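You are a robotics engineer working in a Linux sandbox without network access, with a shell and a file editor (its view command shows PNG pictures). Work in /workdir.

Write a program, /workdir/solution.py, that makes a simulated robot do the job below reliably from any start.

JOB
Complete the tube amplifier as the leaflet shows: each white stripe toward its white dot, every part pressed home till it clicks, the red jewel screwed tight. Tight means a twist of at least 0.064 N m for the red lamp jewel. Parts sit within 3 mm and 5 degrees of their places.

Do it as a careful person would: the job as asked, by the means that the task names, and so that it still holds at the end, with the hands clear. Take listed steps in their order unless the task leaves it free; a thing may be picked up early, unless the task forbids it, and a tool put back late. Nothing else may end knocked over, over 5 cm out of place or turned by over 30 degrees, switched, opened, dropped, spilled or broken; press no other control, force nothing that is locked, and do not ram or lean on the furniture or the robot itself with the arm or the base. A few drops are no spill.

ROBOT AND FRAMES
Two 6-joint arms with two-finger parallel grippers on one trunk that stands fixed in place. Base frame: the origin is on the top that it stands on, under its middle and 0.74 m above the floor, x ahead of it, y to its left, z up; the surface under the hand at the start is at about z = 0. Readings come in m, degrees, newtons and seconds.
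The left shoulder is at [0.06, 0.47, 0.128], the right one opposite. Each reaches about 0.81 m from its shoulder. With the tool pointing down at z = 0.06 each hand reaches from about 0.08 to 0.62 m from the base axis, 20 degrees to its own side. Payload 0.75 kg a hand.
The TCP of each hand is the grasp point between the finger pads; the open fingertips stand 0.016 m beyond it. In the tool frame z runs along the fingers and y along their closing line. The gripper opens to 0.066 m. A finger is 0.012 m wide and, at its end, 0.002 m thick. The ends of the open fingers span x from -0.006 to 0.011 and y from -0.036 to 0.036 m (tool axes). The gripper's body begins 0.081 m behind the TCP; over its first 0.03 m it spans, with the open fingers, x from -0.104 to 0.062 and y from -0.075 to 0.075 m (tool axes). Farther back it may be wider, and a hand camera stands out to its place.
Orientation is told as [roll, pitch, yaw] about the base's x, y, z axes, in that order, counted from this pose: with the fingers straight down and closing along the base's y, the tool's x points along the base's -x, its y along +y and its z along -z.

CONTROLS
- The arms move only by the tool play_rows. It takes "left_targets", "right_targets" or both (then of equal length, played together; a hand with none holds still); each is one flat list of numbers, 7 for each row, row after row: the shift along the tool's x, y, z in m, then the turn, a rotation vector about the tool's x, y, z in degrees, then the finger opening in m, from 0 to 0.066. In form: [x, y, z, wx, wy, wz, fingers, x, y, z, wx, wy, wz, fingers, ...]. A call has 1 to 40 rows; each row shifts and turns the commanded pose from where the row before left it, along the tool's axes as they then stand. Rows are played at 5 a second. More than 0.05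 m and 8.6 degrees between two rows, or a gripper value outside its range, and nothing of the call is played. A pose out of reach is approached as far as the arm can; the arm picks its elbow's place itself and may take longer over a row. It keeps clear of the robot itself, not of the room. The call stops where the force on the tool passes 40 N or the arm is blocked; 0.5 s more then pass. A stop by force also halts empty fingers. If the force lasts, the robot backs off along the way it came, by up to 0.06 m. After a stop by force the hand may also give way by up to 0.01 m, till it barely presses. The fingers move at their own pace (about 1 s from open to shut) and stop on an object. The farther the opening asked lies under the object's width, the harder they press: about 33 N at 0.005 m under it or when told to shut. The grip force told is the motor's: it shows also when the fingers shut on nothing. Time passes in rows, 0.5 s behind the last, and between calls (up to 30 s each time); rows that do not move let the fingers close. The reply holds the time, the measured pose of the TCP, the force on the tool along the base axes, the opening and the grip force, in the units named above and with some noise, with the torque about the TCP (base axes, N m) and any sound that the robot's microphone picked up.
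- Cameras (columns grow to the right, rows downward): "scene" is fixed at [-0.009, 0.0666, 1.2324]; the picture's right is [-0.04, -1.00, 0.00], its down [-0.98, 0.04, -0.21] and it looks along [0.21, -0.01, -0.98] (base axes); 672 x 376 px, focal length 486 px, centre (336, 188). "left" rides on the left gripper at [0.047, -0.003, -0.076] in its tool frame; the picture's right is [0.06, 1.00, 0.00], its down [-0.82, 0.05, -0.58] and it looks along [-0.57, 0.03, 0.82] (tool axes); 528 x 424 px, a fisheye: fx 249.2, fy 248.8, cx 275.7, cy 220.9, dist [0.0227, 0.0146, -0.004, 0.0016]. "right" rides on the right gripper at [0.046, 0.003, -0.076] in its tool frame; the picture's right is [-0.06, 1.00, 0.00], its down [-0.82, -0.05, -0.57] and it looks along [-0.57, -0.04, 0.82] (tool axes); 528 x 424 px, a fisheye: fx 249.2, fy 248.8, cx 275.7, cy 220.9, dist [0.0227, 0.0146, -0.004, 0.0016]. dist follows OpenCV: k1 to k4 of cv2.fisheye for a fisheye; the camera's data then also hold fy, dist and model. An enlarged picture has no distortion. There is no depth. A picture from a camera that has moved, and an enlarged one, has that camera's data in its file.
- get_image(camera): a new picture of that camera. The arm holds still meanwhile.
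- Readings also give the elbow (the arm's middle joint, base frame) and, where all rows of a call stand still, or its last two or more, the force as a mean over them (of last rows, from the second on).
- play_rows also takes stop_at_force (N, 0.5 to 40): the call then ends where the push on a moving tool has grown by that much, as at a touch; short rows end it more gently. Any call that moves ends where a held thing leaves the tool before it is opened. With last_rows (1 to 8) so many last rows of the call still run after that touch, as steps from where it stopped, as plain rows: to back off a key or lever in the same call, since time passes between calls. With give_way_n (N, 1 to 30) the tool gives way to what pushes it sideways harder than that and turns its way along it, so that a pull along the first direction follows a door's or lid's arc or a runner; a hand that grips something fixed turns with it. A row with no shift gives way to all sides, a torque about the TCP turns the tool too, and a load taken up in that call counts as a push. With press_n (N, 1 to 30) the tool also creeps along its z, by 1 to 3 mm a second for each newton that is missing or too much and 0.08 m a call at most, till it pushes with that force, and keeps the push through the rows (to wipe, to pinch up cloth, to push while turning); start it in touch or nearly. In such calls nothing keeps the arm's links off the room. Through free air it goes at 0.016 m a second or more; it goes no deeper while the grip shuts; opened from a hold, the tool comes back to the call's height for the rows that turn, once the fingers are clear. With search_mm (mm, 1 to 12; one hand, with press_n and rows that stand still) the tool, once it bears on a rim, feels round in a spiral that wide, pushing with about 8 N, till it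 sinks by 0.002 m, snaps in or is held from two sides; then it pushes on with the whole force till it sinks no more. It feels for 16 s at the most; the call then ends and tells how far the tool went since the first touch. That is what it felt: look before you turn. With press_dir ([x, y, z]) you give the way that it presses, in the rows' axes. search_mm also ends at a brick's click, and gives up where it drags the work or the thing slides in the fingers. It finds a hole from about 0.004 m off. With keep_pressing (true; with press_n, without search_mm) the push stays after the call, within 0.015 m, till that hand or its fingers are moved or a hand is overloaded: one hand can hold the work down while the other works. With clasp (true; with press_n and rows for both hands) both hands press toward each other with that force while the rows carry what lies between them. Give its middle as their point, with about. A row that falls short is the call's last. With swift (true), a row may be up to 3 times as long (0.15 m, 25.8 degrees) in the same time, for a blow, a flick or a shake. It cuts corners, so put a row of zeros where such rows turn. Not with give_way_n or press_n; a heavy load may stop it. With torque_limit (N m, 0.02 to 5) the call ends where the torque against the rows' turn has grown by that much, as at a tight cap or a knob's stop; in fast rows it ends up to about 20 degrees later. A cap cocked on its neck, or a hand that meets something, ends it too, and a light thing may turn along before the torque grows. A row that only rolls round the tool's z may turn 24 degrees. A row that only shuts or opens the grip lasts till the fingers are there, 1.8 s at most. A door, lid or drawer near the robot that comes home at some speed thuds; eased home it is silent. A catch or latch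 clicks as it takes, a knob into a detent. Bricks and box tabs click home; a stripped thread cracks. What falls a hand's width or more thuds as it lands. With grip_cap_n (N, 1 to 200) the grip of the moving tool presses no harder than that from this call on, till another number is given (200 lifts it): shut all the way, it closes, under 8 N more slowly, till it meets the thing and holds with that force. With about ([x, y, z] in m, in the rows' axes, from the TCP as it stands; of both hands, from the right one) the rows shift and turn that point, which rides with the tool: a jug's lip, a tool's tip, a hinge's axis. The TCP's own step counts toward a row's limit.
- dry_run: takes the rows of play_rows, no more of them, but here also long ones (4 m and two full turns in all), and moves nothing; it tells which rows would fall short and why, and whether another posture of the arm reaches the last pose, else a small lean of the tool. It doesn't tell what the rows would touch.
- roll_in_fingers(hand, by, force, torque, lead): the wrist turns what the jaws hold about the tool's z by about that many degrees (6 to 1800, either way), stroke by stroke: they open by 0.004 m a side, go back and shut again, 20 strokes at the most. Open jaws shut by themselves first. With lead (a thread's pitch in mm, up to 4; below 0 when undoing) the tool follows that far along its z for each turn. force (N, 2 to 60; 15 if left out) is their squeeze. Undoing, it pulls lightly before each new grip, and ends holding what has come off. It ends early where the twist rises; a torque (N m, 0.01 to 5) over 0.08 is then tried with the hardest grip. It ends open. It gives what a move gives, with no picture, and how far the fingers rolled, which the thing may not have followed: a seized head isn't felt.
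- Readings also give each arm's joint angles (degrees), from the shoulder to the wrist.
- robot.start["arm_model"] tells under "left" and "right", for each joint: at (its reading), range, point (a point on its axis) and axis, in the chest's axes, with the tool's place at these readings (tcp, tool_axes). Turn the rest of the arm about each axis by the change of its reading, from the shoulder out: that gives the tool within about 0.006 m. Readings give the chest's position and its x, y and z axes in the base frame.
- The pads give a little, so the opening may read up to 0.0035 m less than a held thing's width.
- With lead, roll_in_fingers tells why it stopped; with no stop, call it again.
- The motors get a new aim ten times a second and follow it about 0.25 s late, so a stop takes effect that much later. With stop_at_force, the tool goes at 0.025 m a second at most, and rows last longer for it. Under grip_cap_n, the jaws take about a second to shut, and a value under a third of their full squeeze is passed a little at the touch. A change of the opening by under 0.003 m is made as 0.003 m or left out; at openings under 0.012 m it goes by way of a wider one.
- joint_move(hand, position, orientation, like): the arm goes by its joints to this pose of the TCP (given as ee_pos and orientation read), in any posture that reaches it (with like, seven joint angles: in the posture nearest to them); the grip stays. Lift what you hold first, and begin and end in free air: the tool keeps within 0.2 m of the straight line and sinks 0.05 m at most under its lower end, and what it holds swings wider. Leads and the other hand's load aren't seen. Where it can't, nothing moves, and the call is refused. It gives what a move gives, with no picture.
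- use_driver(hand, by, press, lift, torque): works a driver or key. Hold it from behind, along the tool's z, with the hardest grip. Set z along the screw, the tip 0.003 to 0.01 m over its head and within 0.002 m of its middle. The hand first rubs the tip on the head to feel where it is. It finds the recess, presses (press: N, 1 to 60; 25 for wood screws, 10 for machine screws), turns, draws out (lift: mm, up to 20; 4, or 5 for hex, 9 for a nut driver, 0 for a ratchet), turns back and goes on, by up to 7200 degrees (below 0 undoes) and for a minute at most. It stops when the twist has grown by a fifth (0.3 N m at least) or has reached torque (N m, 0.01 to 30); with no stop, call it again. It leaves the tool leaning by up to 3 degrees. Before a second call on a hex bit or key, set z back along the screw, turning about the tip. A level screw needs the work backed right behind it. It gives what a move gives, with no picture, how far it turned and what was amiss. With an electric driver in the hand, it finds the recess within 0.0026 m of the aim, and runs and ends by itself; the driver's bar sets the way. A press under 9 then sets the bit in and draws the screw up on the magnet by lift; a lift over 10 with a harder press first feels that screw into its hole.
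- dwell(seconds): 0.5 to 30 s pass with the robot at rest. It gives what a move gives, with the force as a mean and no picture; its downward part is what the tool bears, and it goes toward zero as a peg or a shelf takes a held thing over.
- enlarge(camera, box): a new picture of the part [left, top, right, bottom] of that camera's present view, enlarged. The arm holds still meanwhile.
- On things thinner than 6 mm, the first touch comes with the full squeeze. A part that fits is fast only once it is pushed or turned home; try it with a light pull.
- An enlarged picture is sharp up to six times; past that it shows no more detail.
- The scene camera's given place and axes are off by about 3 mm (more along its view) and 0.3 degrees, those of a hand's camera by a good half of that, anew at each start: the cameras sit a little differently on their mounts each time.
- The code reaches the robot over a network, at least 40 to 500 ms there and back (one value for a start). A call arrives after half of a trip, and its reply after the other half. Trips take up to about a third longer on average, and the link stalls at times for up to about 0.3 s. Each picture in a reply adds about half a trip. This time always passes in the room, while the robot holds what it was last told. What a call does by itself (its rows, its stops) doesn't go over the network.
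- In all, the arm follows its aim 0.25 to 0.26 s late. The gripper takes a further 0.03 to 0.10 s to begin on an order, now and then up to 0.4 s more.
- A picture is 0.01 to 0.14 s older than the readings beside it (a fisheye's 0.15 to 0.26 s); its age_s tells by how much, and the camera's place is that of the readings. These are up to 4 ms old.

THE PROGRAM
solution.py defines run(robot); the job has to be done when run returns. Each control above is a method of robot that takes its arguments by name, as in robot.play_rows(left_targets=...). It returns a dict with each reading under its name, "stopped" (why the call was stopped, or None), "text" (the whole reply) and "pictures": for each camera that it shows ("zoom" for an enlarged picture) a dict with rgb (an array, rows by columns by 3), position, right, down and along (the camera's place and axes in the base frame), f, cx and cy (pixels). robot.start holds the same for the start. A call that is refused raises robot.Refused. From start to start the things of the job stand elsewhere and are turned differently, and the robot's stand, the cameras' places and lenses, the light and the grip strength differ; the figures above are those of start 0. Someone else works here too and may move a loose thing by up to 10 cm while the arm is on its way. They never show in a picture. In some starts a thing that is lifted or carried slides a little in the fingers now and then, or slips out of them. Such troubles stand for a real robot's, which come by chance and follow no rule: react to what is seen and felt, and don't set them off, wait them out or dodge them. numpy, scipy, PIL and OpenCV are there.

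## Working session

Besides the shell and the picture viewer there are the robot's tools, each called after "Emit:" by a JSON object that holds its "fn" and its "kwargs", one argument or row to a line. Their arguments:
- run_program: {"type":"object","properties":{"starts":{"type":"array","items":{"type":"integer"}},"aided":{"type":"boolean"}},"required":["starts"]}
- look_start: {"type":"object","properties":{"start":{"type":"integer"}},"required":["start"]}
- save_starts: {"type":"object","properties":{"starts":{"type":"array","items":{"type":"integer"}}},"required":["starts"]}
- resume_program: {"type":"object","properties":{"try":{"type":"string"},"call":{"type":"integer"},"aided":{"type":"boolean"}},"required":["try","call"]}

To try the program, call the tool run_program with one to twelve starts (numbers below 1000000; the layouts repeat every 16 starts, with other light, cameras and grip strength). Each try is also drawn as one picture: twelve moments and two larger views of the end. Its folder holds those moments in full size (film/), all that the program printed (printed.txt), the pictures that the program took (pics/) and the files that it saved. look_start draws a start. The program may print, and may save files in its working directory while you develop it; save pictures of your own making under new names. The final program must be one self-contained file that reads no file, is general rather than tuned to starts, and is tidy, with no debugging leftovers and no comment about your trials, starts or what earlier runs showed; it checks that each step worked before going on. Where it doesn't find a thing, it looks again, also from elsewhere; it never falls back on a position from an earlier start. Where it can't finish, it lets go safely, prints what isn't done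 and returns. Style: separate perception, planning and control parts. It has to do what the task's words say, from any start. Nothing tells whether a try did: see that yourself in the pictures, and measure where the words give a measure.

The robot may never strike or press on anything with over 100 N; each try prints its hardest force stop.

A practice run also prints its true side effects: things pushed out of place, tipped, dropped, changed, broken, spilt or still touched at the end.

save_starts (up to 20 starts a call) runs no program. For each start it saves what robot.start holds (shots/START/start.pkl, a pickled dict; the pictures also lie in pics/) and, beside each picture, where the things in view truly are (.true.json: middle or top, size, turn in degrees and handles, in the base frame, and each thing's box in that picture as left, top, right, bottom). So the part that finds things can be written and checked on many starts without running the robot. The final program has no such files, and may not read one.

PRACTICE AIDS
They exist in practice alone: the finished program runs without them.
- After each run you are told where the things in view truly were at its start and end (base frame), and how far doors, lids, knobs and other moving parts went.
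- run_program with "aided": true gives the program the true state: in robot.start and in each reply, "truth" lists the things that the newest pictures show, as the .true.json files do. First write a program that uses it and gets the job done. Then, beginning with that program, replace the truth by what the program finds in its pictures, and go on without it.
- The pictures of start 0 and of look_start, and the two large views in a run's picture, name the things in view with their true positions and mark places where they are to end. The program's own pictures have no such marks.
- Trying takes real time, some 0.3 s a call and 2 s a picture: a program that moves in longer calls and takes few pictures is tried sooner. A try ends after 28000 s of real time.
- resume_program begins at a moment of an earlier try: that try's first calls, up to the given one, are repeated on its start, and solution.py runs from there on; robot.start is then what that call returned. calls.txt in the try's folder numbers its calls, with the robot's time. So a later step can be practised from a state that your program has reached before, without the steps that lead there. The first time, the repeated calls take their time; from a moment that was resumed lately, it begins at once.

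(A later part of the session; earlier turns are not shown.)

```bash
cd /workdir; cat src/s0_head.py src/s3_kinematics.py src/s3b_body.py src/s4_view.py
```

```text
"""Assemble the tube amplifier with two arms.

The file has four parts: the description of the job, perception, planning and control.
Places are given in the chassis frame: its origin is on the table under the middle of the
chassis, x points from the knobs to the transformers, y to the left and z up. Lengths are
in metres, joint angles in degrees and all other angles in radians.
"""
import re
from collections import Counter
from contextlib import suppress
from copy import copy
from dataclasses import dataclass, field, replace
from functools import cache, cached_property, lru_cache, partial

import cv2
import numpy as np
from scipy import ndimage
from scipy.linalg import block_diag
from scipy.optimize import least_squares
from scipy.sparse.csgraph import dijkstra
from scipy.spatial import ConvexHull
from scipy.spatial.transform import Rotation

cv2.setNumThreads(1)


class Failed(Exception):
    """A step did not work; the message tells why."""


# ======================================================================================
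# The arms: kinematics and calibration
# ======================================================================================

SIDES = {"left": -1.0, "right": 1.0}
UPPER_ARM = np.array([0.06, 0.0, 0.3])
FOREARM, HAND_LENGTH = 0.3, 0.2
JOINT_LOW = np.array([-120.0, -100, 22, -170, 12, -173])
JOINT_HIGH = np.array([150.0, 69, 176, 170, 124, 173])
PARKED = np.array([0.0, -19, 91, 0, 109, 0])
WIDE_OPEN = 0.066


class Kinematics:
    """One arm's nominal kinematics in the robot's base frame, and its errors.

    The errors are fitted to camera poses that were measured against the chassis. They are:
    six joint offsets, three joint compliances, the shift and the lean of the arm's foot in
    the chassis frame, and the shift and the turn of the camera on its mount.
    """

    SPREAD = np.r_[20.0, [2.5] * 5, 0.05, 0.15, 0.3, 0.3, 0.3, 0.003, [rad(0.4)] * 2,
                   [0.002] * 3, [rad(0.2)] * 3]

    def __init__(self, name, shoulder, mount, chassis_guess):
        self.side, self.shoulder, self.mount = SIDES[name], np.asarray(shoulder, float), mount
        self.prior = np.zeros(len(self.SPREAD))
        self.prior[9:11] = -np.asarray(chassis_guess)
        self.sightings, self.slide = [], np.eye(4)
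        self._set_errors(self.prior.copy())

    def _set_errors(self, errors):
        self.errors = errors
        lean = rot([errors[12], errors[13], 0])
        self.foot = self.slide @ frame(lean, self.shoulder - lean @ self.shoulder + errors[9:12])
        self.mount_error = frame(rot(errors[17:20]), errors[14:17])
        self.true_shoulder = transform(self.foot, self.shoulder)

    def allow_for(self, slide):
        """Take the chassis frame to have changed by this pose."""
        self.slide = slide @ self.slide
        self._set_errors(self.errors)

    def chain(self, joints):
        """The elbow's and the wrist's place and the tool's pose, by the nominal model."""
        q, s = np.moveaxis(rad(joints), -1, 0), self.side
        turn = rot_z(s * q[0]) @ rot_y(q[1])
        elbow = self.shoulder + turn @ UPPER_ARM
        turn = turn @ rot_y(q[2])
        wrist = elbow + FOREARM * turn[..., 2]
        turn = turn @ rot_z(s * q[3]) @ rot_y(q[4]) @ rot_z(s * q[5])
        return elbow, wrist, frame(turn, wrist + HAND_LENGTH * turn[..., 2])

    def forward(self, joints):
        return self.chain(joints)[2]

    def backward(self, pose):
        """Joint angles for a nominal tool pose, elbow up. Out of reach, the arm is stretched."""
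        x, y, z = np.moveaxis(place(pose) - HAND_LENGTH * pointing(pose) - self.shoulder, -1, 0)
        heading, out = np.arctan2(y, x), np.hypot(x, y)
        upper, crank = length(UPPER_ARM), np.arctan2(UPPER_ARM[0], UPPER_ARM[2])
        cosine = np.clip((out ** 2 + z ** 2 - upper ** 2 - FOREARM ** 2) / (2 * upper * FOREARM), -1, 1)
        bend = np.arccos(cosine)
        rise = np.arctan2(out, z) - np.arctan2(FOREARM * np.sin(bend), upper + FOREARM * cosine)
        rest = np.swapaxes(rot_z(heading) @ rot_y(rise + bend), -1, -2) @ axes(pose)
        return np.degrees(np.stack([self.side * heading, rise - crank, bend + crank,
                                    self.side * np.arctan2(rest[..., 1, 2], rest[..., 0, 2]),
                                    np.arccos(np.clip(rest[..., 2, 2], -1, 1)),
                                    self.side * np.arctan2(rest[..., 2, 1], -rest[..., 2, 0])], -1))

    @staticmethod
    def gravity_torques(joints):
        """What the arm's own weight puts on each joint, in N m."""
        _, lift, elbow, roll, pitch, _ = np.moveaxis(rad(joints), -1, 0)
        fore, hand = lift + elbow, 0.71
        on_pitch = hand * (np.sin(fore) * np.cos(roll) * np.cos(pitch) + np.cos(fore) * np.sin(pitch))
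        on_roll = -hand * np.sin(fore) * np.sin(roll) * np.sin(pitch)
        on_elbow = 5.6 * np.sin(fore) + hand * (np.sin(fore) * np.cos(pitch)
                                                + np.cos(fore) * np.cos(roll) * np.sin(pitch))
        on_lift = on_elbow + 29.4 * (UPPER_ARM[0] * np.cos(lift) + UPPER_ARM[2] * np.sin(lift))
        return np.stack([0 * lift, on_lift, on_elbow, on_roll, on_pitch, 0 * lift], -1)

    def joint_errors(self, joints):
        give = np.zeros(6)
        give[[1, 2, 4]] = self.errors[6:9]
        return self.errors[:6] + give * self.gravity_torques(joints)

    def true_chain(self, joints):
        """Like chain, but where the links truly are in the chassis frame."""
        elbow, wrist, tool = self.chain(joints + self.joint_errors(joints))
        return transform(self.foot, elbow), transform(self.foot, wrist), self.foot @ tool

    def true_pose(self, joints):
        return self.true_chain(joints)[2]

    def correction(self, joints):
        """What turns a pose that was read at these joint angles into the true one."""
        return self.true_pose(joints) @ inverse(self.forward(joints))

    def joints_for(self, pose):
        """The joint readings at which the tool truly has this pose."""
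        true = self.backward(inverse(self.foot) @ pose)
        return true - self.joint_errors(true - self.errors[:6])

    def room(self, joints):
        """How many degrees the nearest joint is from a limit or a singular posture."""
        worst = np.inf
        for angles in (joints, joints + self.errors[:6]):
            worst = np.minimum(worst, np.minimum(angles - JOINT_LOW, JOINT_HIGH - angles).min(-1))
        return worst

    def camera_pose(self, joints, read_pose):
        return self.correction(joints) @ read_pose @ self.mount_error

    def camera_in_tool(self):
        return self.mount @ self.mount_error

    def learn(self, joints, read_pose, seen_pose, weights):
        """Add one measured camera pose and fit the errors anew. Returns its misfit."""
        self.sightings.append((joints, read_pose, seen_pose, weights))

        def misfits(errors):
            self._set_errors(errors)
            gaps = []
            for q, read, seen, weight in self.sightings:
                gap = self.camera_pose(q, read) @ inverse(seen)
                gaps.append(weight @ np.r_[rot_vector(gap[:3, :3]), transform(gap, DECK_MIDDLE) - DECK_MIDDLE])
            return np.concatenate(gaps + [(errors - self.prior) / self.SPREAD])

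        fit = least_squares(misfits, self.errors, x_scale=self.SPREAD, max_nfev=12, ftol=1e-4)
        return np.linalg.norm(misfits(fit.x)[:-len(self.SPREAD)][-6:])


# ======================================================================================
# The arms: their shape
# ======================================================================================

PAD = np.array([0.003, 0.0, 0.0])
FINGER_TIP, UPPER_ARM_RADIUS, FOREARM_RADIUS = 0.016, 0.06, 0.04
# Cuts through a finger: z in the tool frame, least and greatest x, thickness.
FINGER_CUTS = np.array([[16, -3, 9, 2], [-20, -12, 14, 14], [-60, -27, 27, 26], [-81, -30, 30, 28]]) * MM
# Boxes of the hand in the tool frame: rail, camera, motor and wrist.
HAND_BOXES = np.array([[(-36, 36), (-75, 75), (-125, -81)], [(30, 63), (-16, 16), (-105, -70)],
                       [(-125, -35), (-28, 28), (-160, -82)], [(-40, 40), (-40, 40), (-240, -125)]]) * MM


@cache
def hand_solids(opening):
    """The two fingers and the boxes of the hand, in the tool frame."""
    fingers = [Solid([(x, side * (opening / 2 + out), z) for z, low, high, thickness in FINGER_CUTS
                      for x in (low, high) for out in (0, thickness)]) for side in (1, -1)]
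    return fingers + [Solid.box(*box) for box in HAND_BOXES]


def box_balls(box, radius):
    """Balls along the edges and over the faces of a box, as rows of centre and radius."""
    lines = [np.linspace(low + radius, high - radius, int((high - low) / (2.2 * radius)) + 1) for low, high in box]
    centres = grid(*lines)
    outer = np.any((centres == centres.min(0)) | (centres == centres.max(0)), 1)
    return np.c_[centres[outer], np.full(outer.sum(), 1.2 * radius)]


@cache
def hand_balls(opening):
    """Balls that fill the hand, in the tool frame."""
    balls = [box_balls(box, radius) for box, radius in zip(HAND_BOXES, (0.011, 0.011, 0.014, 0.02))]
    for z in np.array([15, 10, 4, -3, -11, -20, -30, -42, -56, -70]) * MM:
        low, high, thickness = (np.interp(-z, -FINGER_CUTS[:, 0], FINGER_CUTS[:, k]) for k in (1, 2, 3))
        radius = thickness / 2
        balls += [[(x, side * (opening / 2 + radius), z, radius) for side in (1, -1)
                   for x in np.linspace(low + radius, high - radius, 3)]]
    return np.concatenate(balls)


def part_balls(kind, pose):
    """Balls that fill a part at the given pose."""
    heights = np.linspace(0.4 * kind.radius, kind.height - 0.4 * kind.radius, int(kind.height / 0.012) + 1)
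    return np.c_[transform(pose, heights[:, None] * UP), np.full(len(heights), kind.radius)]


def rod(start, end, radius):
    body = Solid.turned_on_lathe([(-radius / 2, radius), (length(end - start) + radius / 2, radius)], sides=8)
    return body.moved(frame(axes_from(end - start, X_AXIS), start))


def arm_solids(kin, joints, opening):
    elbow, wrist, tool = kin.true_chain(joints)
    return ([solid.moved(tool) for solid in hand_solids(opening)]
            + [rod(kin.true_shoulder, elbow, UPPER_ARM_RADIUS), rod(elbow, wrist, FOREARM_RADIUS)])


def stand_solids(kins):
    """The arms' feet, with the room that the robot keeps round them, and the post between them."""
    profile = [(0, 0.113), (0.055, 0.122), (0.09, 0.12), (0.13, 0.104), (0.17, 0.08)]
    feet = [Solid.turned_on_lathe(profile, kin.true_shoulder[:2], sides=20) for kin in kins]
    middle = np.mean([kin.true_shoulder[:2] for kin in kins], 0) - [kins[0].shoulder[0], 0]
    return feet + [Solid.turned_on_lathe(profile, middle, sides=12)
                   for profile in ([(0, 0.06), (0.13, 0.05)], [(0, 0.04), (1.0, 0.04)])]


def gap_to_solids(centres, radii, solids, enough=0.03):
    """For each stack of balls: its least distance from the solids, counted up to `enough`."""
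    points, radii = centres.reshape(-1, 3), np.broadcast_to(radii, centres.shape[:-1]).ravel()
    order = np.argsort(points[:, 2] - radii)
    points, radii, gaps = points[order], radii[order], np.full(len(points), enough)
    low, high = points.T - (radii + enough), points.T + (radii + enough)
    lowest, highest = low.min(1), high.max(1)
    for solid in solids:
        if np.all(solid.low < highest) and np.all(solid.high > lowest):
            count = np.searchsorted(low[2], solid.high[2])
            near = np.flatnonzero((high[1, :count] > solid.low[1]) & (low[1, :count] < solid.high[1])
                                  & (high[0, :count] > solid.low[0]) & (low[0, :count] < solid.high[0])
                                  & (high[2, :count] > solid.low[2]))
            gaps[near] = np.minimum(gaps[near], solid.distance(points[near]) - radii[near])
    gaps[order] = gaps.copy()
    return gaps.reshape(centres.shape[:-1]).min(-1)


def gap_to_link(centres, radii, start, end, radius):
    along, offsets = (end - start)[:, None], centres - start[:, None]
    nearest = np.clip(dot(offsets, along) / dot(along, along), 0, 1)[..., None] * along
    return (length(offsets - nearest) - radii - radius).min(-1)


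def arm_gaps(kin, joints, balls, solids):
    """For each row of joint angles: how near the arm, with these balls as its hand, comes to the
    solids or to itself."""
    elbow, wrist, tool = kin.true_chain(joints)
    shoulder = np.broadcast_to(kin.true_shoulder, elbow.shape)
    hand, outer = transform(tool, balls[:, :3]), (balls[:, 3] > 0.008) & (balls[:, 3] < 0.02)
    links = [shoulder + (elbow - shoulder) * share for share in (0.7, 1.0)]
    links += [elbow + (wrist - elbow) * share for share in (0.2, 0.4, 0.6, 0.8)]
    radii = np.r_[balls[:, 3], [UPPER_ARM_RADIUS] * 2, [FOREARM_RADIUS] * 4]
    return np.min([gap_to_solids(np.concatenate([hand, np.stack(links, 1)], 1), radii, solids),
                   gap_to_link(hand[:, outer], balls[outer, 3], elbow, links[-1], FOREARM_RADIUS - 0.022),
                   gap_to_link(hand[:, outer], balls[outer, 3], shoulder, elbow, UPPER_ARM_RADIUS - 0.022)], 0)


# ======================================================================================
# Perception: pictures
# ======================================================================================

EDGE_NOISE = 0.6


def sample(image, pixels):
    """The image's values at an array of sub-pixel places."""
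    flat = pixels.reshape(-1, 2).astype(np.float32)
    width = min(len(flat), 4096)
    grid = np.concatenate([flat, np.zeros((-len(flat) % width, 2), np.float32)]).reshape(-1, width, 2)
    values = cv2.remap(image, grid, None, cv2.INTER_LINEAR, borderMode=cv2.BORDER_REPLICATE)
    return values.reshape(-1, *image.shape[2:])[:len(flat)].reshape(*pixels.shape[:-1], *image.shape[2:])


def picture_pose(picture):
    u, _, vt = np.linalg.svd(np.stack([picture["right"], picture["down"], picture["along"]], 1))
    return frame(u @ vt, picture["position"])


class View:
    """A picture with its lens and the camera's pose in the chassis frame. `blinds` may stand in the
    way; `slack` is how far the camera's place may be off against that of the views it is used with."""

    slack = 0.0

    def __init__(self, picture, pose):
        self.rgb = np.ascontiguousarray(picture["rgb"])
        self.focal = np.array([picture["f"], picture.get("fy", picture["f"])], float)
        self.centre = np.array([picture["cx"], picture["cy"]]) - 0.5
        self.fisheye = picture["dist"] if picture.get("model") == "fisheye" else None
        self.pose, self.read_pose = pose, picture_pose(picture)
        self.size = np.array(self.rgb.shape[1::-1])
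        self.blinds = list(CHASSIS)

    @property
    def eye(self):
        return self.pose[:3, 3]

    def taken_as_exact(self):
        twin = copy(self)
        twin.slack, twin.edges = 0.0, self.edges
        return twin

    def gray(self):
        return cv2.cvtColor(self.rgb, cv2.COLOR_RGB2GRAY).astype(np.float32)

    @cached_property
    def edges(self):
        """Sharp edges as bytes: strength times cosine and sine of twice their direction."""
        tone = np.sqrt(self.rgb.astype(np.float32) + 8)
        tone = cv2.GaussianBlur(tone, (0, 0), 0.8) - cv2.GaussianBlur(tone, (0, 0), 4)
        dx, dy = cv2.Sobel(tone, -1, 1, 0), cv2.Sobel(tone, -1, 0, 1)
        xx, yy, xy = (cv2.transform(product, np.ones((1, 3))) for product in (dx * dx, dy * dy, dx * dy))
        scale = 2.5 * cv2.GaussianBlur(xx + yy, (0, 0), 2.5) + EDGE_NOISE
        return (np.clip(np.dstack([yy - xx, -2 * xy]) / scale[..., None], -1, 1) * 127 + 128).astype(np.uint8)

    def edge_strength(self, pixels, directions):
        """How well an edge with the given direction in the picture shows, from -1 to 1."""
        (x, y), found = np.moveaxis(unit(directions), -1, 0), (sample(self.edges, pixels) - 128.0) / 127
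        return found[..., 0] * (x * x - y * y) + found[..., 1] * 2 * x * y

    def _bent(self, angle):
        k, square = self.fisheye, angle * angle
        return 1 + square * (k[0] + square * (k[1] + square * (k[2] + square * k[3])))

    def project(self, points, pose=None):
        pose = self.pose if pose is None else pose
        local = (np.asarray(points) - pose[:3, 3]) @ pose[:3, :3]
        if self.fisheye is None:
            return local[..., :2] / np.maximum(local[..., 2:], 1e-4) * self.focal + self.centre
        out = np.hypot(local[..., :1], local[..., 1:2]) + 1e-12
        angle = np.arctan2(out, local[..., 2:])
        return local[..., :2] * (angle * self._bent(angle) / out) * self.focal + self.centre

    def rays(self, pixels):
        flat = (np.asarray(pixels, float) - self.centre) / self.focal
        if self.fisheye is None:
            local = np.concatenate([flat, np.ones_like(flat[..., :1])], -1)
        else:
            angle = out = np.linalg.norm(flat, axis=-1, keepdims=True) + 1e-12
            for _ in range(8):
                angle = out / self._bent(angle)
            local = np.concatenate([flat * np.sin(angle) / out, np.cos(angle)], -1)
        return unit(local @ self.pose[:3, :3].T)

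    def on_level(self, pixels, height):
        rays = self.rays(pixels)
        return self.eye + rays * (height - self.eye[2]) / np.minimum(rays[..., 2:], -1e-3)

    def shows(self, pixels, margin=3):
        return np.all((pixels > margin) & (pixels < self.size - 1 - margin), -1)

    def edge_normals(self, points, tangents, outward):
        """Where edge points fall in the picture, and the edges' outward normals there."""
        pixels = self.project(points)
        along = self.project(points + 1e-4 * tangents) - pixels
        normals = unit(np.stack([along[:, 1], -along[:, 0]], 1))
        facing = np.sum(normals * (self.project(points + 1e-4 * outward) - pixels), 1, keepdims=True)
        return pixels, normals * np.where(facing < 0, -1, 1)


def peak_offsets(strength, offsets, reach):
    """For each row of strengths: the refined offset and the height of its best peak."""
    best = np.clip(np.argmax(strength * np.exp(-0.5 * (offsets / reach) ** 2), 1), 2, len(offsets) - 3)
    rows = np.arange(len(best))
    before, top, after = (strength[rows, best + k] for k in (-2, 0, 2))
    shift = 0.5 * (before - after) / np.minimum(before - 2 * top + after, -1e-3)
    return offsets[best] + np.clip(shift, -1, 1) * (offsets[2] - offsets[0]), top


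# ======================================================================================
# Perception: the chassis
# ======================================================================================

def chassis_marks():
    """Edge points on the chassis with normals that point from bright to dark."""
    rings = [((*p, OCTAL_TOP), 0.0155, 24, 1) for p in OCTAL_SOCKETS]
    rings += [((*p, NOVAL_TOP), 0.011, 20, 1) for p in NOVAL_SOCKETS]
    rings += [((*p, NOVAL_TOP), 0.0065, 14, -1) for p in NOVAL_SOCKETS]
    rings += [((*p, DECK), 0.002, 8, 1) for p in WHITE_DOTS]
    drawn = [(*circle(centre, radius, count), sign) for centre, radius, count, sign in rings]
    return np.concatenate([p for p, _, _ in drawn]), np.concatenate([n * sign for _, n, sign in drawn])


MARKS, MARK_NORMALS = chassis_marks()
MARK_TANGENTS = np.cross(MARK_NORMALS, UP)
ANY_WAY, LEVEL_ONLY = np.repeat([0.05, 0.01], 3), np.array([1e-4, 1e-4, 0.05, 0.01, 0.01, 1e-5])


def search_chassis(view, reach, turns):
    """Camera poses at which the chassis marks match the picture roughly, the best first."""
    blurred = cv2.GaussianBlur(np.log(view.gray() + 10), (0, 0), 2.0)
    slope = np.stack([cv2.Sobel(blurred, -1, 1, 0), cv2.Sobel(blurred, -1, 0, 1)], -1)
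    slope /= np.linalg.norm(slope, axis=-1, keepdims=True) + 0.15
    xs, ys = (np.arange(-r, r + 1e-6, 0.004) for r in reach)
    shifts = np.stack([*np.meshgrid(xs, ys), np.zeros((len(ys), len(xs)))], -1).reshape(-1, 3)
    found = []
    for turn in turns:
        pose = nudged(view.pose, np.r_[0, 0, turn, 0, 0, 0], view.eye)
        scores = []
        for chunk in np.array_split(shifts, len(shifts) // 1500 + 1):
            points = MARKS[::3] + chunk[:, None]
            pixels = view.project(points, pose)
            normals = unit(view.project(points + 1e-4 * MARK_NORMALS[::3], pose) - pixels)
            scores.append(np.sum(-np.sum(sample(slope, pixels) * normals, -1) * view.shows(pixels), 1))
        scores = np.concatenate(scores)
        for _ in range(2):
            best = np.argmax(scores)
            found.append((scores[best], shifted(pose, -shifts[best])))
            scores[np.linalg.norm(shifts - shifts[best], axis=1) < 0.02] = -np.inf
    return [pose for _, pose in sorted(found, key=lambda item: -item[0])]


def fit_chassis(view, pose, spread):
    """Refine a camera pose on the marks, within the spread of its turn and shift. Returns the pose, its
    weights and the count of marks met."""
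    gray, seen = view.gray(), copy(view)
    seen.pose, shown = pose, ~hidden(view.blinds, MARKS + MM * UP, place(pose))
    for reach in (6, 4, 2.5, 1.5):
        pixels, normals = seen.edge_normals(MARKS, MARK_TANGENTS, MARK_NORMALS)
        offsets = np.arange(-reach - 1, reach + 1.01, 0.5)
        profile = sample(gray, pixels[:, None] + normals[:, None] * offsets[:, None])
        gaps, strength = peak_offsets(profile[:, :-4] - profile[:, 4:], offsets[2:-2], reach)
        usable = shown & seen.shows(pixels) & (strength > 12)
        slopes = np.stack([np.sum((seen.project(MARKS, nudged(seen.pose, 1e-5 * e, DECK_MIDDLE)) - pixels)
                                  * normals, 1) * 1e5 for e in np.eye(6)], 1)
        step = np.zeros(6)
        for scale in (reach, reach / 2, reach / 4, reach / 4):
            weight = usable / (1 + ((slopes @ step - gaps) / scale) ** 2)
            information = slopes.T @ (slopes * weight[:, None]) + np.diag(spread ** -2.0)
            step = np.linalg.solve(information, slopes.T @ (weight * gaps))
        seen.pose = nudged(seen.pose, step, DECK_MIDDLE)
    met = int(np.sum(usable & (np.abs(slopes @ step - gaps) < 0.4)))
    floor = np.diag(np.r_[[rad(0.04)] * 3, [0.00012] * 3] ** 2)
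    weights = np.linalg.cholesky(np.linalg.inv(0.25 * np.linalg.inv(information) + floor)).T
    return seen.pose, weights, met


def find_chassis(view, reach, turns, count, spread):
    """The best fit of the chassis from the camera's own pose and from some rough matches."""
    poses = [view.pose] + search_chassis(view, reach, turns)[:count]
    return max((fit_chassis(view, pose, spread) for pose in poses), key=lambda fit: fit[2])
```

```bash
cd /workdir; cat src/s5_parts.py src/s5b_search.py
```

```text
# ======================================================================================
# Perception: the pose of one part
# ======================================================================================

def spread_along(line, spacing):
    """Evenly spaced points on a line of (height, radius) pairs, with its direction there."""
    points, directions = [], []
    for a, b in zip(line, line[1:]):
        count = max(1, round(length(b - a) / spacing))
        points.append(a + (b - a) * (np.arange(count)[:, None] + 0.5) / count)
        directions.append(np.tile(unit(b - a), (count, 1)))
    return np.concatenate(points), np.concatenate(directions)


@cache
def edge_samples(kind, spacing):
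    outline = [np.concatenate(x) for x in zip(*(spread_along(o, spacing) for o in kind.outlines))]
    rims = [circle(UP * z, r, round(2 * np.pi * r / spacing / 1.3)) for z, r in kind.rims]
    points, normals = (np.concatenate(x) for x in zip(*rims))
    return *outline, points, np.cross(UP, normals)


@cache
def dome_samples(kind, spacing):
    """Points on the folds of a part's dome, their directions, and the normals below and above them."""
    dome, found = kind.outlines[-1], []
    slopes = np.r_[unit(np.diff(dome, axis=0)), [[0, -1]]]
    for (z, r), below, above in zip(dome[1:], slopes, slopes[1:]):
        points, out = circle(UP * z, r, round(2 * np.pi * r / spacing))
        found.append([points, np.cross(UP, out), *(out * dz - UP * dr for dz, dr in (below, above))])
    return [np.concatenate(x) for x in zip(*found)]


def part_edges(kind, pose, eye, spacing=2 * MM):
    """Points on the part's edges that show from the eye, with the edges' directions."""
    outline, slope, rim_points, rim_directions = edge_samples(kind, spacing)
    eye = transform(inverse(pose), eye)
    (z, r), (dz, dr) = outline.T, slope.T
    cosine = (r + dr / dz * (eye[2] - z)) / (np.hypot(eye[0], eye[1]) + 1e-9)
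    grazed = np.abs(cosine) < 0.97
    z, r, dz, dr, swing = z[grazed], r[grazed], dz[grazed], dr[grazed], np.arccos(cosine[grazed])
    points, directions = [rim_points], [rim_directions]
    if kind.domed:
        folds, along, below, above = dome_samples(kind, spacing)
        on_skyline = dot(below, eye - folds) * dot(above, eye - folds) < 0
        in_front = dot(np.cross(rim_directions, UP), unit(eye - rim_points)) > -0.25
        points, directions = [rim_points[in_front], folds[on_skyline]], [rim_directions[in_front], along[on_skyline]]
    for side in (1, -1):
        out = level_directions(np.arctan2(eye[1], eye[0]) + side * swing)
        points.append(out * r[:, None] + UP * z[:, None])
        directions.append(unit(np.cross(out * dz[:, None] - UP * dr[:, None], points[-1] - eye)))
    points, directions = np.concatenate(points), np.concatenate(directions)
    shown = ~hidden(kind.opaque, points, eye, -0.05 * MM)
    shown &= np.abs(dot(directions, unit(points - eye))) < 0.9
    return transform(pose, points[shown]), directions[shown] @ axes(pose).T


def edge_profiles(kind, pose, views, offsets, drift=np.zeros(3)):
    """For the part's edge points in all views: their place, their normal, the picture's edge strength at
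    offsets along that normal, the size of a pixel there, and the view's slack, which `drift` takes up."""
    found = []
    for view in views:
        points, directions = part_edges(kind, shifted(pose, view.slack * drift), view.eye)
        pixels = view.project(points)
        shown = view.shows(pixels) & ~hidden(view.blinds, points, view.eye, 0.5 * MM)
        points, directions, pixels = points[shown], directions[shown], pixels[shown]
        normals = unit(np.cross(directions, points - view.eye))
        across = (view.project(points + 1e-4 * normals) - pixels) * 1e4
        along = view.project(points + 1e-4 * directions) - pixels
        if len(points):
            strength = view.edge_strength(pixels[:, None] + across[:, None] * offsets[:, None], along[:, None])
            found.append((points, normals, strength, 1 / length(across), np.full((len(points), 1), view.slack)))
    return [np.concatenate(x) for x in zip(*found)] if found else None


def doubt(rotation, turns, shifts):
    """A covariance from spreads in degrees and millimetres about and along the rotation's axes."""
    root = np.kron(np.eye(2), rotation) * np.r_[rad(turns), np.multiply(shifts, MM)]
    return root @ root.T


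ANY_POSE = doubt(np.eye(3), [17] * 3, [10] * 3)


def fit_part(kind, pose, views, reach=4 * MM, doubts=ANY_POSE):
    """Move a part's pose till its edges lie on those of the pictures. The roll is kept.

    `doubts` is the covariance of the given pose: turn about the part's middle, then shift.
    """
    hold, moved = block_diag(np.linalg.inv(doubts), np.eye(3)), np.zeros(9)
    for width in np.geomspace(reach / 2, 0.25 * MM, 5):
        offsets = np.linspace(-2.5, 2.5, 41) * max(width, 0.5 * MM)
        profiles = edge_profiles(kind, pose, views, offsets, moved[6:])
        if profiles is None:
            break
        points, normals, strength, pixel, slack = profiles
        middle, axis = transform(pose, kind.middle), pointing(pose)
        slopes = np.c_[np.cross(points - middle, normals), normals, normals * slack]
        slopes[:, :3] -= np.outer(slopes[:, :3] @ axis, axis)
        strength, step = np.maximum(strength, 0) ** 2, np.zeros(9)
        spread = np.hypot(width, pixel)
        for _ in range(6):
            near = np.exp(-0.5 * ((offsets - (slopes @ step)[:, None]) / spread[:, None]) ** 2)
            votes = strength * near
            total = votes.sum(1)
            weight = total / (total + 0.02 * near.sum(1) + 1e-9) / (4 * spread) ** 2
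            gaps = votes @ offsets / (total + 1e-9)
            step = np.linalg.solve(slopes.T @ (slopes * weight[:, None]) + hold,
                                   slopes.T @ (weight * gaps) - hold @ moved)
        step[:3] -= axis * (step[:3] @ axis)
        pose, moved = nudged(pose, step[:6], middle), moved + step
    return pose


def as_seen_in(view, kind, pose):
    """The pose fitted to one view alone, so that the error of its camera's place drops out."""
    spread = max(view.slack, 0.7 * MM)
    return fit_part(kind, pose, [view.taken_as_exact()], 2 * spread, doubt(np.eye(3), [0.7] * 3, [spread / MM] * 3))


def edge_score(kind, pose, views):
    """The share of the part's edges that the pictures bear out."""
    offsets = np.linspace(-0.6, 0.6, 9) * MM
    profiles = [edge_profiles(kind, as_seen_in(view, kind, pose) if view.slack else pose, [view], offsets)
                for view in views]
    matches = np.concatenate([[0.0] * 25] + [found[2].max(1) for found in profiles if found])
    return matches.mean()


# For each tint, the ranges of red over green, of blue over green and of its brightness against the ground.
TINTS = {"blue": [(0.1, 1.05), (1.2, 9), (0.1, 9)], "red": [(2.7, 99), (0.1, 9), (0.1, 9)],
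         "black": [(0.85, 1.7), (0.45, 1.15), (0.01, 0.55)], "brown": [(1.5, 2.6), (0.1, 0.9), (0.3, 0.8)],
         "cream": [(0.9, 1.25), (0.75, 1.1), (1.0, 9)], "dusky": [(0.9, 1.27), (0.77, 1.1), (0.3, 0.88)],
         "grey": [(0.9, 1.25), (0.75, 1.1), (0.6, 1.8)]}


def surface_colour(kind, pose, stretch, view):
    """The median colour of a stretch of the part's surface, or None if it hardly shows."""
    eye = transform(inverse(pose), view.eye)
    z, r = spread_along(stretch, 2 * MM)[0].T
    out = level_directions(np.arctan2(eye[1], eye[0]) + np.linspace(-0.6, 0.6, 7))
    points = (out[:, None] * (r[:, None] + 0.1 * MM) + UP * (z[:, None] + 0.1 * MM)).reshape(-1, 3)
    points = transform(pose, points[~hidden(kind.opaque, points, eye, -0.1 * MM)])
    pixels = view.project(points[~hidden(view.blinds, points, view.eye)])
    pixels = pixels[view.shows(pixels)]
    return np.median(sample(view.rgb, pixels), 0) + 1 if len(pixels) > 3 else None


def tint_score(kind, pose, views, rough=False):
    """How well the colours at this pose suit the kind, from 0.3 to 1. For a rough pose, only the
    kind's first tint counts."""
    around, misfit = circle(transform(pose, kind.middle), kind.height / 2 + 0.015, 32)[0], 0.0
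    grounds = [np.median(sample(view.rgb, view.project(around)).mean(1)) + 1 for view in views]
    for tint, stretch in list(kind.tints.items())[:1 if rough else None]:
        colours = [surface_colour(kind, pose, stretch, view) for view in views]
        shades = [[c[0] / c[1], c[2] / c[1], c.mean() / ground] for c, ground in zip(colours, grounds) if c is not None]
        shade = np.median(shades, 0) if shades else None
        misfit += np.sum(np.log(shade / np.clip(shade, *np.transpose(TINTS[tint]))) ** 2) if shades else 0.025
    return 0.3 + 0.7 * np.exp(-misfit / 0.2 ** 2)


def end_for_end(kind, pose):
    return pose @ frame(rot_x(np.pi), UP * kind.height)


def slid_into_place(kind, pose, views, reach):
    """The pose slid along the part's axis to where the edges across it match best."""
    offsets = np.arange(-reach, reach + 1e-6, 0.4 * MM)
    profiles = edge_profiles(kind, pose, views, offsets)
    if profiles is None:
        return pose
    normals, strength = profiles[1:3]
    columns = np.round((np.outer(normals @ pointing(pose), offsets) + reach) / (0.4 * MM)).astype(int)
    votes = np.take_along_axis(np.maximum(strength, 0), np.minimum(columns, len(offsets) - 1), 1).sum(0)
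    return shifted(pose, pointing(pose) * offsets[np.argmax(np.convolve(votes, np.ones(3), "same"))])


def shape_score(kind, pose, views):
    """How well the pictures bear out a part's shape at this pose. A knob's pointer tells its top."""
    score = edge_score(kind, pose, views)
    if kind is KNOB:
        evidence, seen = stripe_evidence(kind, pose, views)
        score *= 1 + 0.4 * (min(evidence.max(), 0.6) - 0.3) * min(seen.max(), 1)
    return score


def fit_score(kind, pose, views):
    """How well shape and colours suit a part that rests on the table at this pose."""
    return shape_score(kind, pose, views) * tint_score(kind, pose, views)


def surprise(kind, pose, expected, doubts):
    """The squared distance of a pose from the expected one, counted in spreads. Ends are not told apart."""
    axis = pointing(pose) * np.sign(pointing(pose) @ pointing(expected))
    step = np.r_[np.cross(pointing(expected), axis), transform(pose, kind.middle) - transform(expected, kind.middle)]
    return step @ np.linalg.solve(doubts, step)


def best_fit(kind, poses, views, reach, doubts=ANY_POSE, score=fit_score):
    """The best of the fits from several guesses, as (score, pose). The first guess is the likeliest."""
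    fits = [fit_part(kind, pose, views, reach, doubts) for pose in poses]
    slid = [slid_into_place(kind, pose, views, 2 * reach) for pose in fits]
    fits += [fit_part(kind, b, views, 2 * MM, doubts) for a, b in zip(fits, slid) if pose_gap(a, b)[0] > 1 * MM]
    return max(((score(kind, pose, views), pose) for pose in fits),
               key=lambda fit: fit[0] - 0.1 * np.log1p(surprise(kind, fit[1], poses[0], doubts) / 8))


ROLLS = rad(np.arange(0, 360, 1.5))


def line_contrast(kind, pose, line, view):
    """For every roll: how much a narrow line on the part outshines its sides, and how well it shows."""
    (z, r), (dz, dr) = (x.T for x in spread_along(line, length(line[1] - line[0]) / 7))
    out = level_directions(ROLLS[:, None, None] + np.array([-2.4, -0.8, 0, 0.8, 2.4]) * MM / r[:, None])
    points = transform(pose, (out * r[:, None, None] + UP * z[:, None, None]).reshape(-1, 3)).reshape(out.shape)
    pixels, middles = view.project(points), points[:, :, 2]
    tone = np.log(sample(view.rgb, pixels).mean(-1) + 20)
    contrast = tone[..., 1:4].mean(-1) - 0.7 * tone[..., ::4].max(-1) - 0.3 * tone[..., ::4].min(-1)
    normals = (out[:, :, 2] * dz[:, None] - UP * dr[:, None]) @ axes(pose).T
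    weights = np.clip(dot(normals, unit(view.eye - middles)) - 0.15, 0, 0.5) * view.shows(pixels[:, :, 2])
    weights *= ~hidden(view.blinds, middles.reshape(-1, 3), view.eye).reshape(weights.shape)
    return (contrast * weights).sum(1) / (weights.sum(1) + 0.05), 2 * weights.mean(1)


def stripe_evidence(kind, pose, views):
    """For every roll: how much speaks for the white stripe being there, and how well it showed."""
    total, seen = np.zeros(len(ROLLS)), np.zeros(len(ROLLS))
    for view in views:
        contrast, weight = line_contrast(kind, pose, kind.stripe, view)
        if kind is SMALL_TUBE:
            # A glint on the glass runs on beyond the stripe's end.
            glint = line_contrast(kind, pose, kind.stripe + [19 * MM, 0], view)[0]
            contrast -= np.maximum(glint, 0)
        total, seen = total + contrast * weight, seen + weight
    return total / (seen + 0.15), seen


def find_stripe(kind, pose, view):
    """The stripe's roll from the pose's x axis, how clearly it showed, and how well each roll showed."""
    evidence, seen = stripe_evidence(kind, as_seen_in(view, kind, pose), [view])
    best = np.argmax(evidence)
    near = np.arange(best - 6, best + 7)
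    peak = np.maximum(evidence[near % len(ROLLS)] - 0.4 * evidence[best], 1e-9)
    return peak @ near / peak.sum() * ROLLS[1], evidence[best], seen


# ======================================================================================
# Perception: finding the loose parts
# ======================================================================================

CELL, LAYER, SHEET_HEIGHT = 2 * MM, 4 * MM, 0.02
TABLE_AREA = np.array([[-0.345, -0.68], [0.3, 0.68]])
LEVELS = [(0.0, TABLE_AREA), (BOARD_TOP, BOARD_AREA + [[-0.02], [0.02]]), (DECK, DECK_AREA)]
FOUND_SCORE, SURE_SCORE = 0.33, 0.52


@dataclass(eq=False)
class Part:
    """A part with its pose. It comes free when raised by `lift`; `unseen` rates each side for the stripe."""
    kind: Kind
    pose: np.ndarray
    score: float = 1.0
    lift: float = 0.02
    roll_known: bool = False
    unseen: np.ndarray = field(default_factory=lambda: np.ones(len(ROLLS)))

    @property
    def middle(self):
        return transform(self.pose, self.kind.middle)

    def axis(self):
        return transform(self.pose, np.linspace(0.1, 0.9, 9)[:, None] * UP * self.kind.height)

    def solids(self):
        return [solid.moved(self.pose) for solid in self.kind.solids]

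    def roll_to(self, pose):
        """Roll the part's frame about its axis till its x points as near as can be like the pose's."""
        x, y, _ = axes(pose)[:, 0] @ axes(self.pose)
        self.pose = self.pose @ frame(rot_z(np.arctan2(y, x)))
        self.unseen = np.roll(self.unseen, -round(np.arctan2(y, x) / ROLLS[1]))

    def note_stripe(self, views, clarity):
        """Roll the frame to the stripe if a view shows it this clearly; else note which sides were seen."""
        if self.kind.stripe is None:
            return
        sightings = [find_stripe(self.kind, self.pose, view) for view in views]
        roll, clearest, _ = max(sightings, key=lambda s: s[1] * (s[1] > clarity) * s[2][round(s[0] / ROLLS[1]) % len(ROLLS)])
        seen = np.max([seen for _, _, seen in sightings], 0)
        self.unseen = self.unseen * (1 - 0.8 * np.clip(2 * seen - 0.6, 0, 1))
        if clearest > clarity:
            self.roll_to(self.pose @ frame(rot_z(roll)))
        self.roll_known = clearest > clarity or (self.roll_known and seen[0] < 0.6)

    def count_in(self, parts):
        """How many of the parts are of this one's kind and at its place."""
        return sum(other.kind is self.kind and length(other.middle - self.middle) < 0.012 for other in parts)

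    def can_rest(self):
        """Whether the part could be at rest so: not sunk into the table, and not on a round head."""
        lowest = min(solid.low[2] for solid in self.solids())
        on_head = pointing(self.pose)[2] < -0.8 and self.kind not in (CAPACITOR, SHIELD, KNOB)
        return lowest > ground_height(self.middle) - BOARD_TOP - 2 * MM and not on_head

    def runs_into(self, solids):
        """Whether much of the part's axis lies in the solids."""
        axis = self.axis()
        return bool(solids) and np.mean(np.min([solid.distance(axis) for solid in solids], 0) < 2 * MM) > 0.4


def cell_places(low, shape, height):
    return grid(np.arange(shape[0]), np.arange(shape[1]), [0]).reshape(*shape, 3) * CELL + [*low, height]


def edges_laid_flat(view):
    """A view's edges on a level sheet: the eye, the sheet's first corner and the sheet."""
    corners = view.on_level(grid((0, view.size[0]), (0, view.size[1])), SHEET_HEIGHT)[:, :2]
    corners = np.clip(corners, view.eye[:2] - 1.3 * view.eye[2], view.eye[:2] + 1.3 * view.eye[2])
    places = cell_places(corners.min(0), (np.ptp(corners, axis=0) / CELL).astype(int) + 2, SHEET_HEIGHT)
    pixels = view.project(places)
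    pixel_size = length(view.on_level(view.size / 2, SHEET_HEIGHT) - view.eye) / view.focal[0]
    soft = cv2.GaussianBlur(view.edges.astype(np.float32) - 128, (0, 0), 1.1 * MM / pixel_size)
    edge = sample(soft, pixels) @ [1, 1j] / 127
    along = np.sqrt(edge)
    (xu, xv), (yu, yv) = (np.moveaxis(np.gradient(pixels, axis=k), -1, 0) for k in (0, 1))
    flat = (yv * along.real - yu * along.imag) + 1j * (xu * along.imag - xv * along.real)
    flat = flat ** 2 * np.abs(edge) / (np.abs(flat) ** 2 + 1e-12)
    raised = places.reshape(-1, 3) + UP * within(DECK_AREA, places).reshape(-1, 1) * DECK
    shown = ~hidden(view.blinds, raised, view.eye).reshape(places.shape[:2]) & view.shows(pixels)
    weight = shown * unit(view.eye - places)[..., 2] ** 4
    return view.eye, corners.min(0), np.dstack([flat.real * weight, flat.imag * weight, weight]).astype(np.float32)


class EdgeMap:
    """The edges of several views on level layers over a ground; where the views agree, they add up."""

    BORDER = 32

    def __init__(self, sheets, ground, area):
        self.sheets, self.ground, self.low = sheets, ground, area[0]
        self.shape = tuple(np.ceil((area[1] - area[0]) / CELL).astype(int))
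        self.layer = lru_cache(12)(self._layer)

    def _layer(self, index):
        height, low = self.ground + index * LAYER, self.low - self.BORDER * CELL
        total = np.zeros((*np.add(self.shape, 2 * self.BORDER), 3), np.float32)
        for eye, corner, sheet in self.sheets:
            scale = (eye[2] - height) / (eye[2] - SHEET_HEIGHT)
            first = (eye[:2] + (corner - eye[:2]) * scale - low) / CELL
            a = np.clip(first, 0, total.shape[:2]).astype(int)
            b = np.clip(first + np.multiply(sheet.shape[:2], scale), 0, total.shape[:2]).astype(int)
            if np.all(b > a):
                move = np.array([[scale, 0, first[1] - a[1]], [0, scale, first[0] - a[0]]])
                total[a[0]:b[0], a[1]:b[1]] += cv2.warpAffine(sheet, move, tuple((b - a)[::-1].tolist()))
        return [total[..., k] / (total[..., 2] + 0.3) for k in (0, 1)]

    def match(self, kind, pose):
        """How well the part's edges fit at every cell, for a pose given over the origin."""
        points, directions = part_edges(kind, pose, np.array([0.01, 0.0, 1.0]), 4 * MM)
        twice = 2 * np.arctan2(directions[:, 1], directions[:, 0])
        cells = np.round(points / [CELL, CELL, LAYER]).astype(int) + [self.BORDER, self.BORDER, 0]
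        total = np.zeros(self.shape, np.float32)
        for k in np.argsort(cells[:, 2]):
            i, j, index = cells[k]
            for image, share in zip(self.layer(index), (np.cos(twice[k]), np.sin(twice[k]))):
                cv2.scaleAdd(image[i:i + self.shape[0], j:j + self.shape[1]], share / len(points), total, total)
        return total

    def guesses(self, kind, poses):
        """The poses at which the part fits better than anywhere nearby, as (fit, pose)."""
        best, which = np.full(self.shape, -1, np.float32), np.zeros(self.shape, int)
        for index, pose in enumerate(poses):
            fit = self.match(kind, pose)
            which[fit > best] = index
            best = np.maximum(best, fit)
        peaks = np.argwhere((best == cv2.dilate(best, np.ones((7, 7)))) & (best > 0.05))
        return [(best[i, j], shifted(poses[which[i, j]], [*(self.low + np.array([i, j]) * CELL), self.ground]))
                for i, j in peaks]


def resting_poses(kind):
    """The ways a part can rest over the origin: lying, and standing on either end."""
    headings = np.linspace(0, 2 * np.pi, 16 if kind.short else 40, endpoint=False)
    lying = axes_from(level_directions(headings), UP)
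    return [frame(lying, UP * kind.radius - lying @ kind.middle), [np.eye(4), end_for_end(kind, np.eye(4))]]


def come_to_rest(part, views):
    """The part's pose at the very height of the flat ground, if it seems to stand or lie on that."""
    kind, axis = part.kind, pointing(part.pose)
    grounds = ground_height(np.concatenate([solid.corners for solid in part.solids()]))
    standing = abs(axis[2]) > 0.98 and kind.stands
    if np.ptp(grounds) > 0 or not (standing or abs(axis[2]) < 0.12):
        return part.pose
    rotation = axes_from(axis * ([0, 0, 1] if standing else [1, 1, 0]), axes(part.pose)[:, 0])
    height = grounds[0] + (kind.height / 2 if standing else kind.radius - 0.3 * MM)
    if abs(height - part.middle[2]) > 4 * MM:
        return part.pose
    resting = frame(rotation, [*part.middle[:2], height] - rotation @ kind.middle)
    return fit_part(kind, resting, views, 3 * MM, np.diag([0.003, 0.003, 0.1, 0.004, 0.004, 0.00005]) ** 2)


def views_of(point, views, count=4):
    """The views that show a point best."""
    usable = [v for v in views if v.shows(v.project(point), 25) and not hidden(v.blinds, point[None], v.eye)[0]]
    return sorted(usable, key=lambda view: length(view.eye - point) / view.focal[0])[:count]


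def rough_guesses(views, kinds, area):
    """For each kind, lists of likely poses (lying, standing) within the area, the best first."""
    sheets = [edges_laid_flat(view) for view in views]
    guesses = {kind: [[], []] for kind in kinds}
    for ground, extent in LEVELS:
        window = np.stack([np.maximum(extent[0], area[0]), np.minimum(extent[1], area[1])])
        if np.all(window[1] - window[0] > CELL):
            edges = EdgeMap(sheets, ground, window)
            for posture in (0, 1):
                for kind in kinds:
                    if kind.short or not (posture and ground == DECK):
                        guesses[kind][posture] += edges.guesses(kind, resting_poses(kind)[posture])
            edges.layer.cache_clear()
    return {kind: [[pose for _, pose in sorted(group, key=lambda guess: -guess[0])] for group in groups]
            for kind, groups in guesses.items()}


def best_parts(parts, wanted, least_score, doubted):
    """The best-scored parts that do not run into each other, up to wanted[kind] of each kind."""
    chosen = []
    for part in sorted(parts, key=lambda part: -part.score * 0.6 ** part.count_in(doubted)):
        if (part.score > least_score and sum(other.kind is part.kind for other in chosen) < wanted[part.kind]
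                and not any(part.runs_into(other.solids()) or other.runs_into(part.solids()) for other in chosen)):
            chosen.append(part)
    return chosen


def find_parts(views, wanted, known, area=TABLE_AREA, doubted=()):
    """Up to wanted[kind] parts of each kind that lie in the area and outside the known solids. What
    matches a doubted sighting comes last."""
    guesses, fitted = rough_guesses(views, wanted, area), []
    for kind in sorted(wanted, key=lambda kind: -kind.height):
        taken = known + [solid for part in best_parts(fitted, wanted, SURE_SCORE, doubted) for solid in part.solids()]
        for group, patience in zip(guesses[kind], (12, 16) if kind.short else (36 if kind is SMALL_TUBE else 16, 8)):
            for pose in group[:200]:
                guess, ends = Part(kind, pose), [pose, end_for_end(kind, pose)]
                seen_in = [] if guess.runs_into(taken) else views_of(guess.middle, views)
                if seen_in and max(tint_score(kind, end, seen_in, rough=True) for end in ends) > 0.33:
                    score, pose = best_fit(kind, ends, seen_in, 5 * MM)
                    part = Part(kind, pose, score * (1 if len(seen_in) > 1 else 0.8))
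                    if part.can_rest() and not part.runs_into(known):
                        fitted.append(part)
                    patience -= 1
                if not patience:
                    break
    return best_parts(fitted, wanted, FOUND_SCORE, doubted)
```

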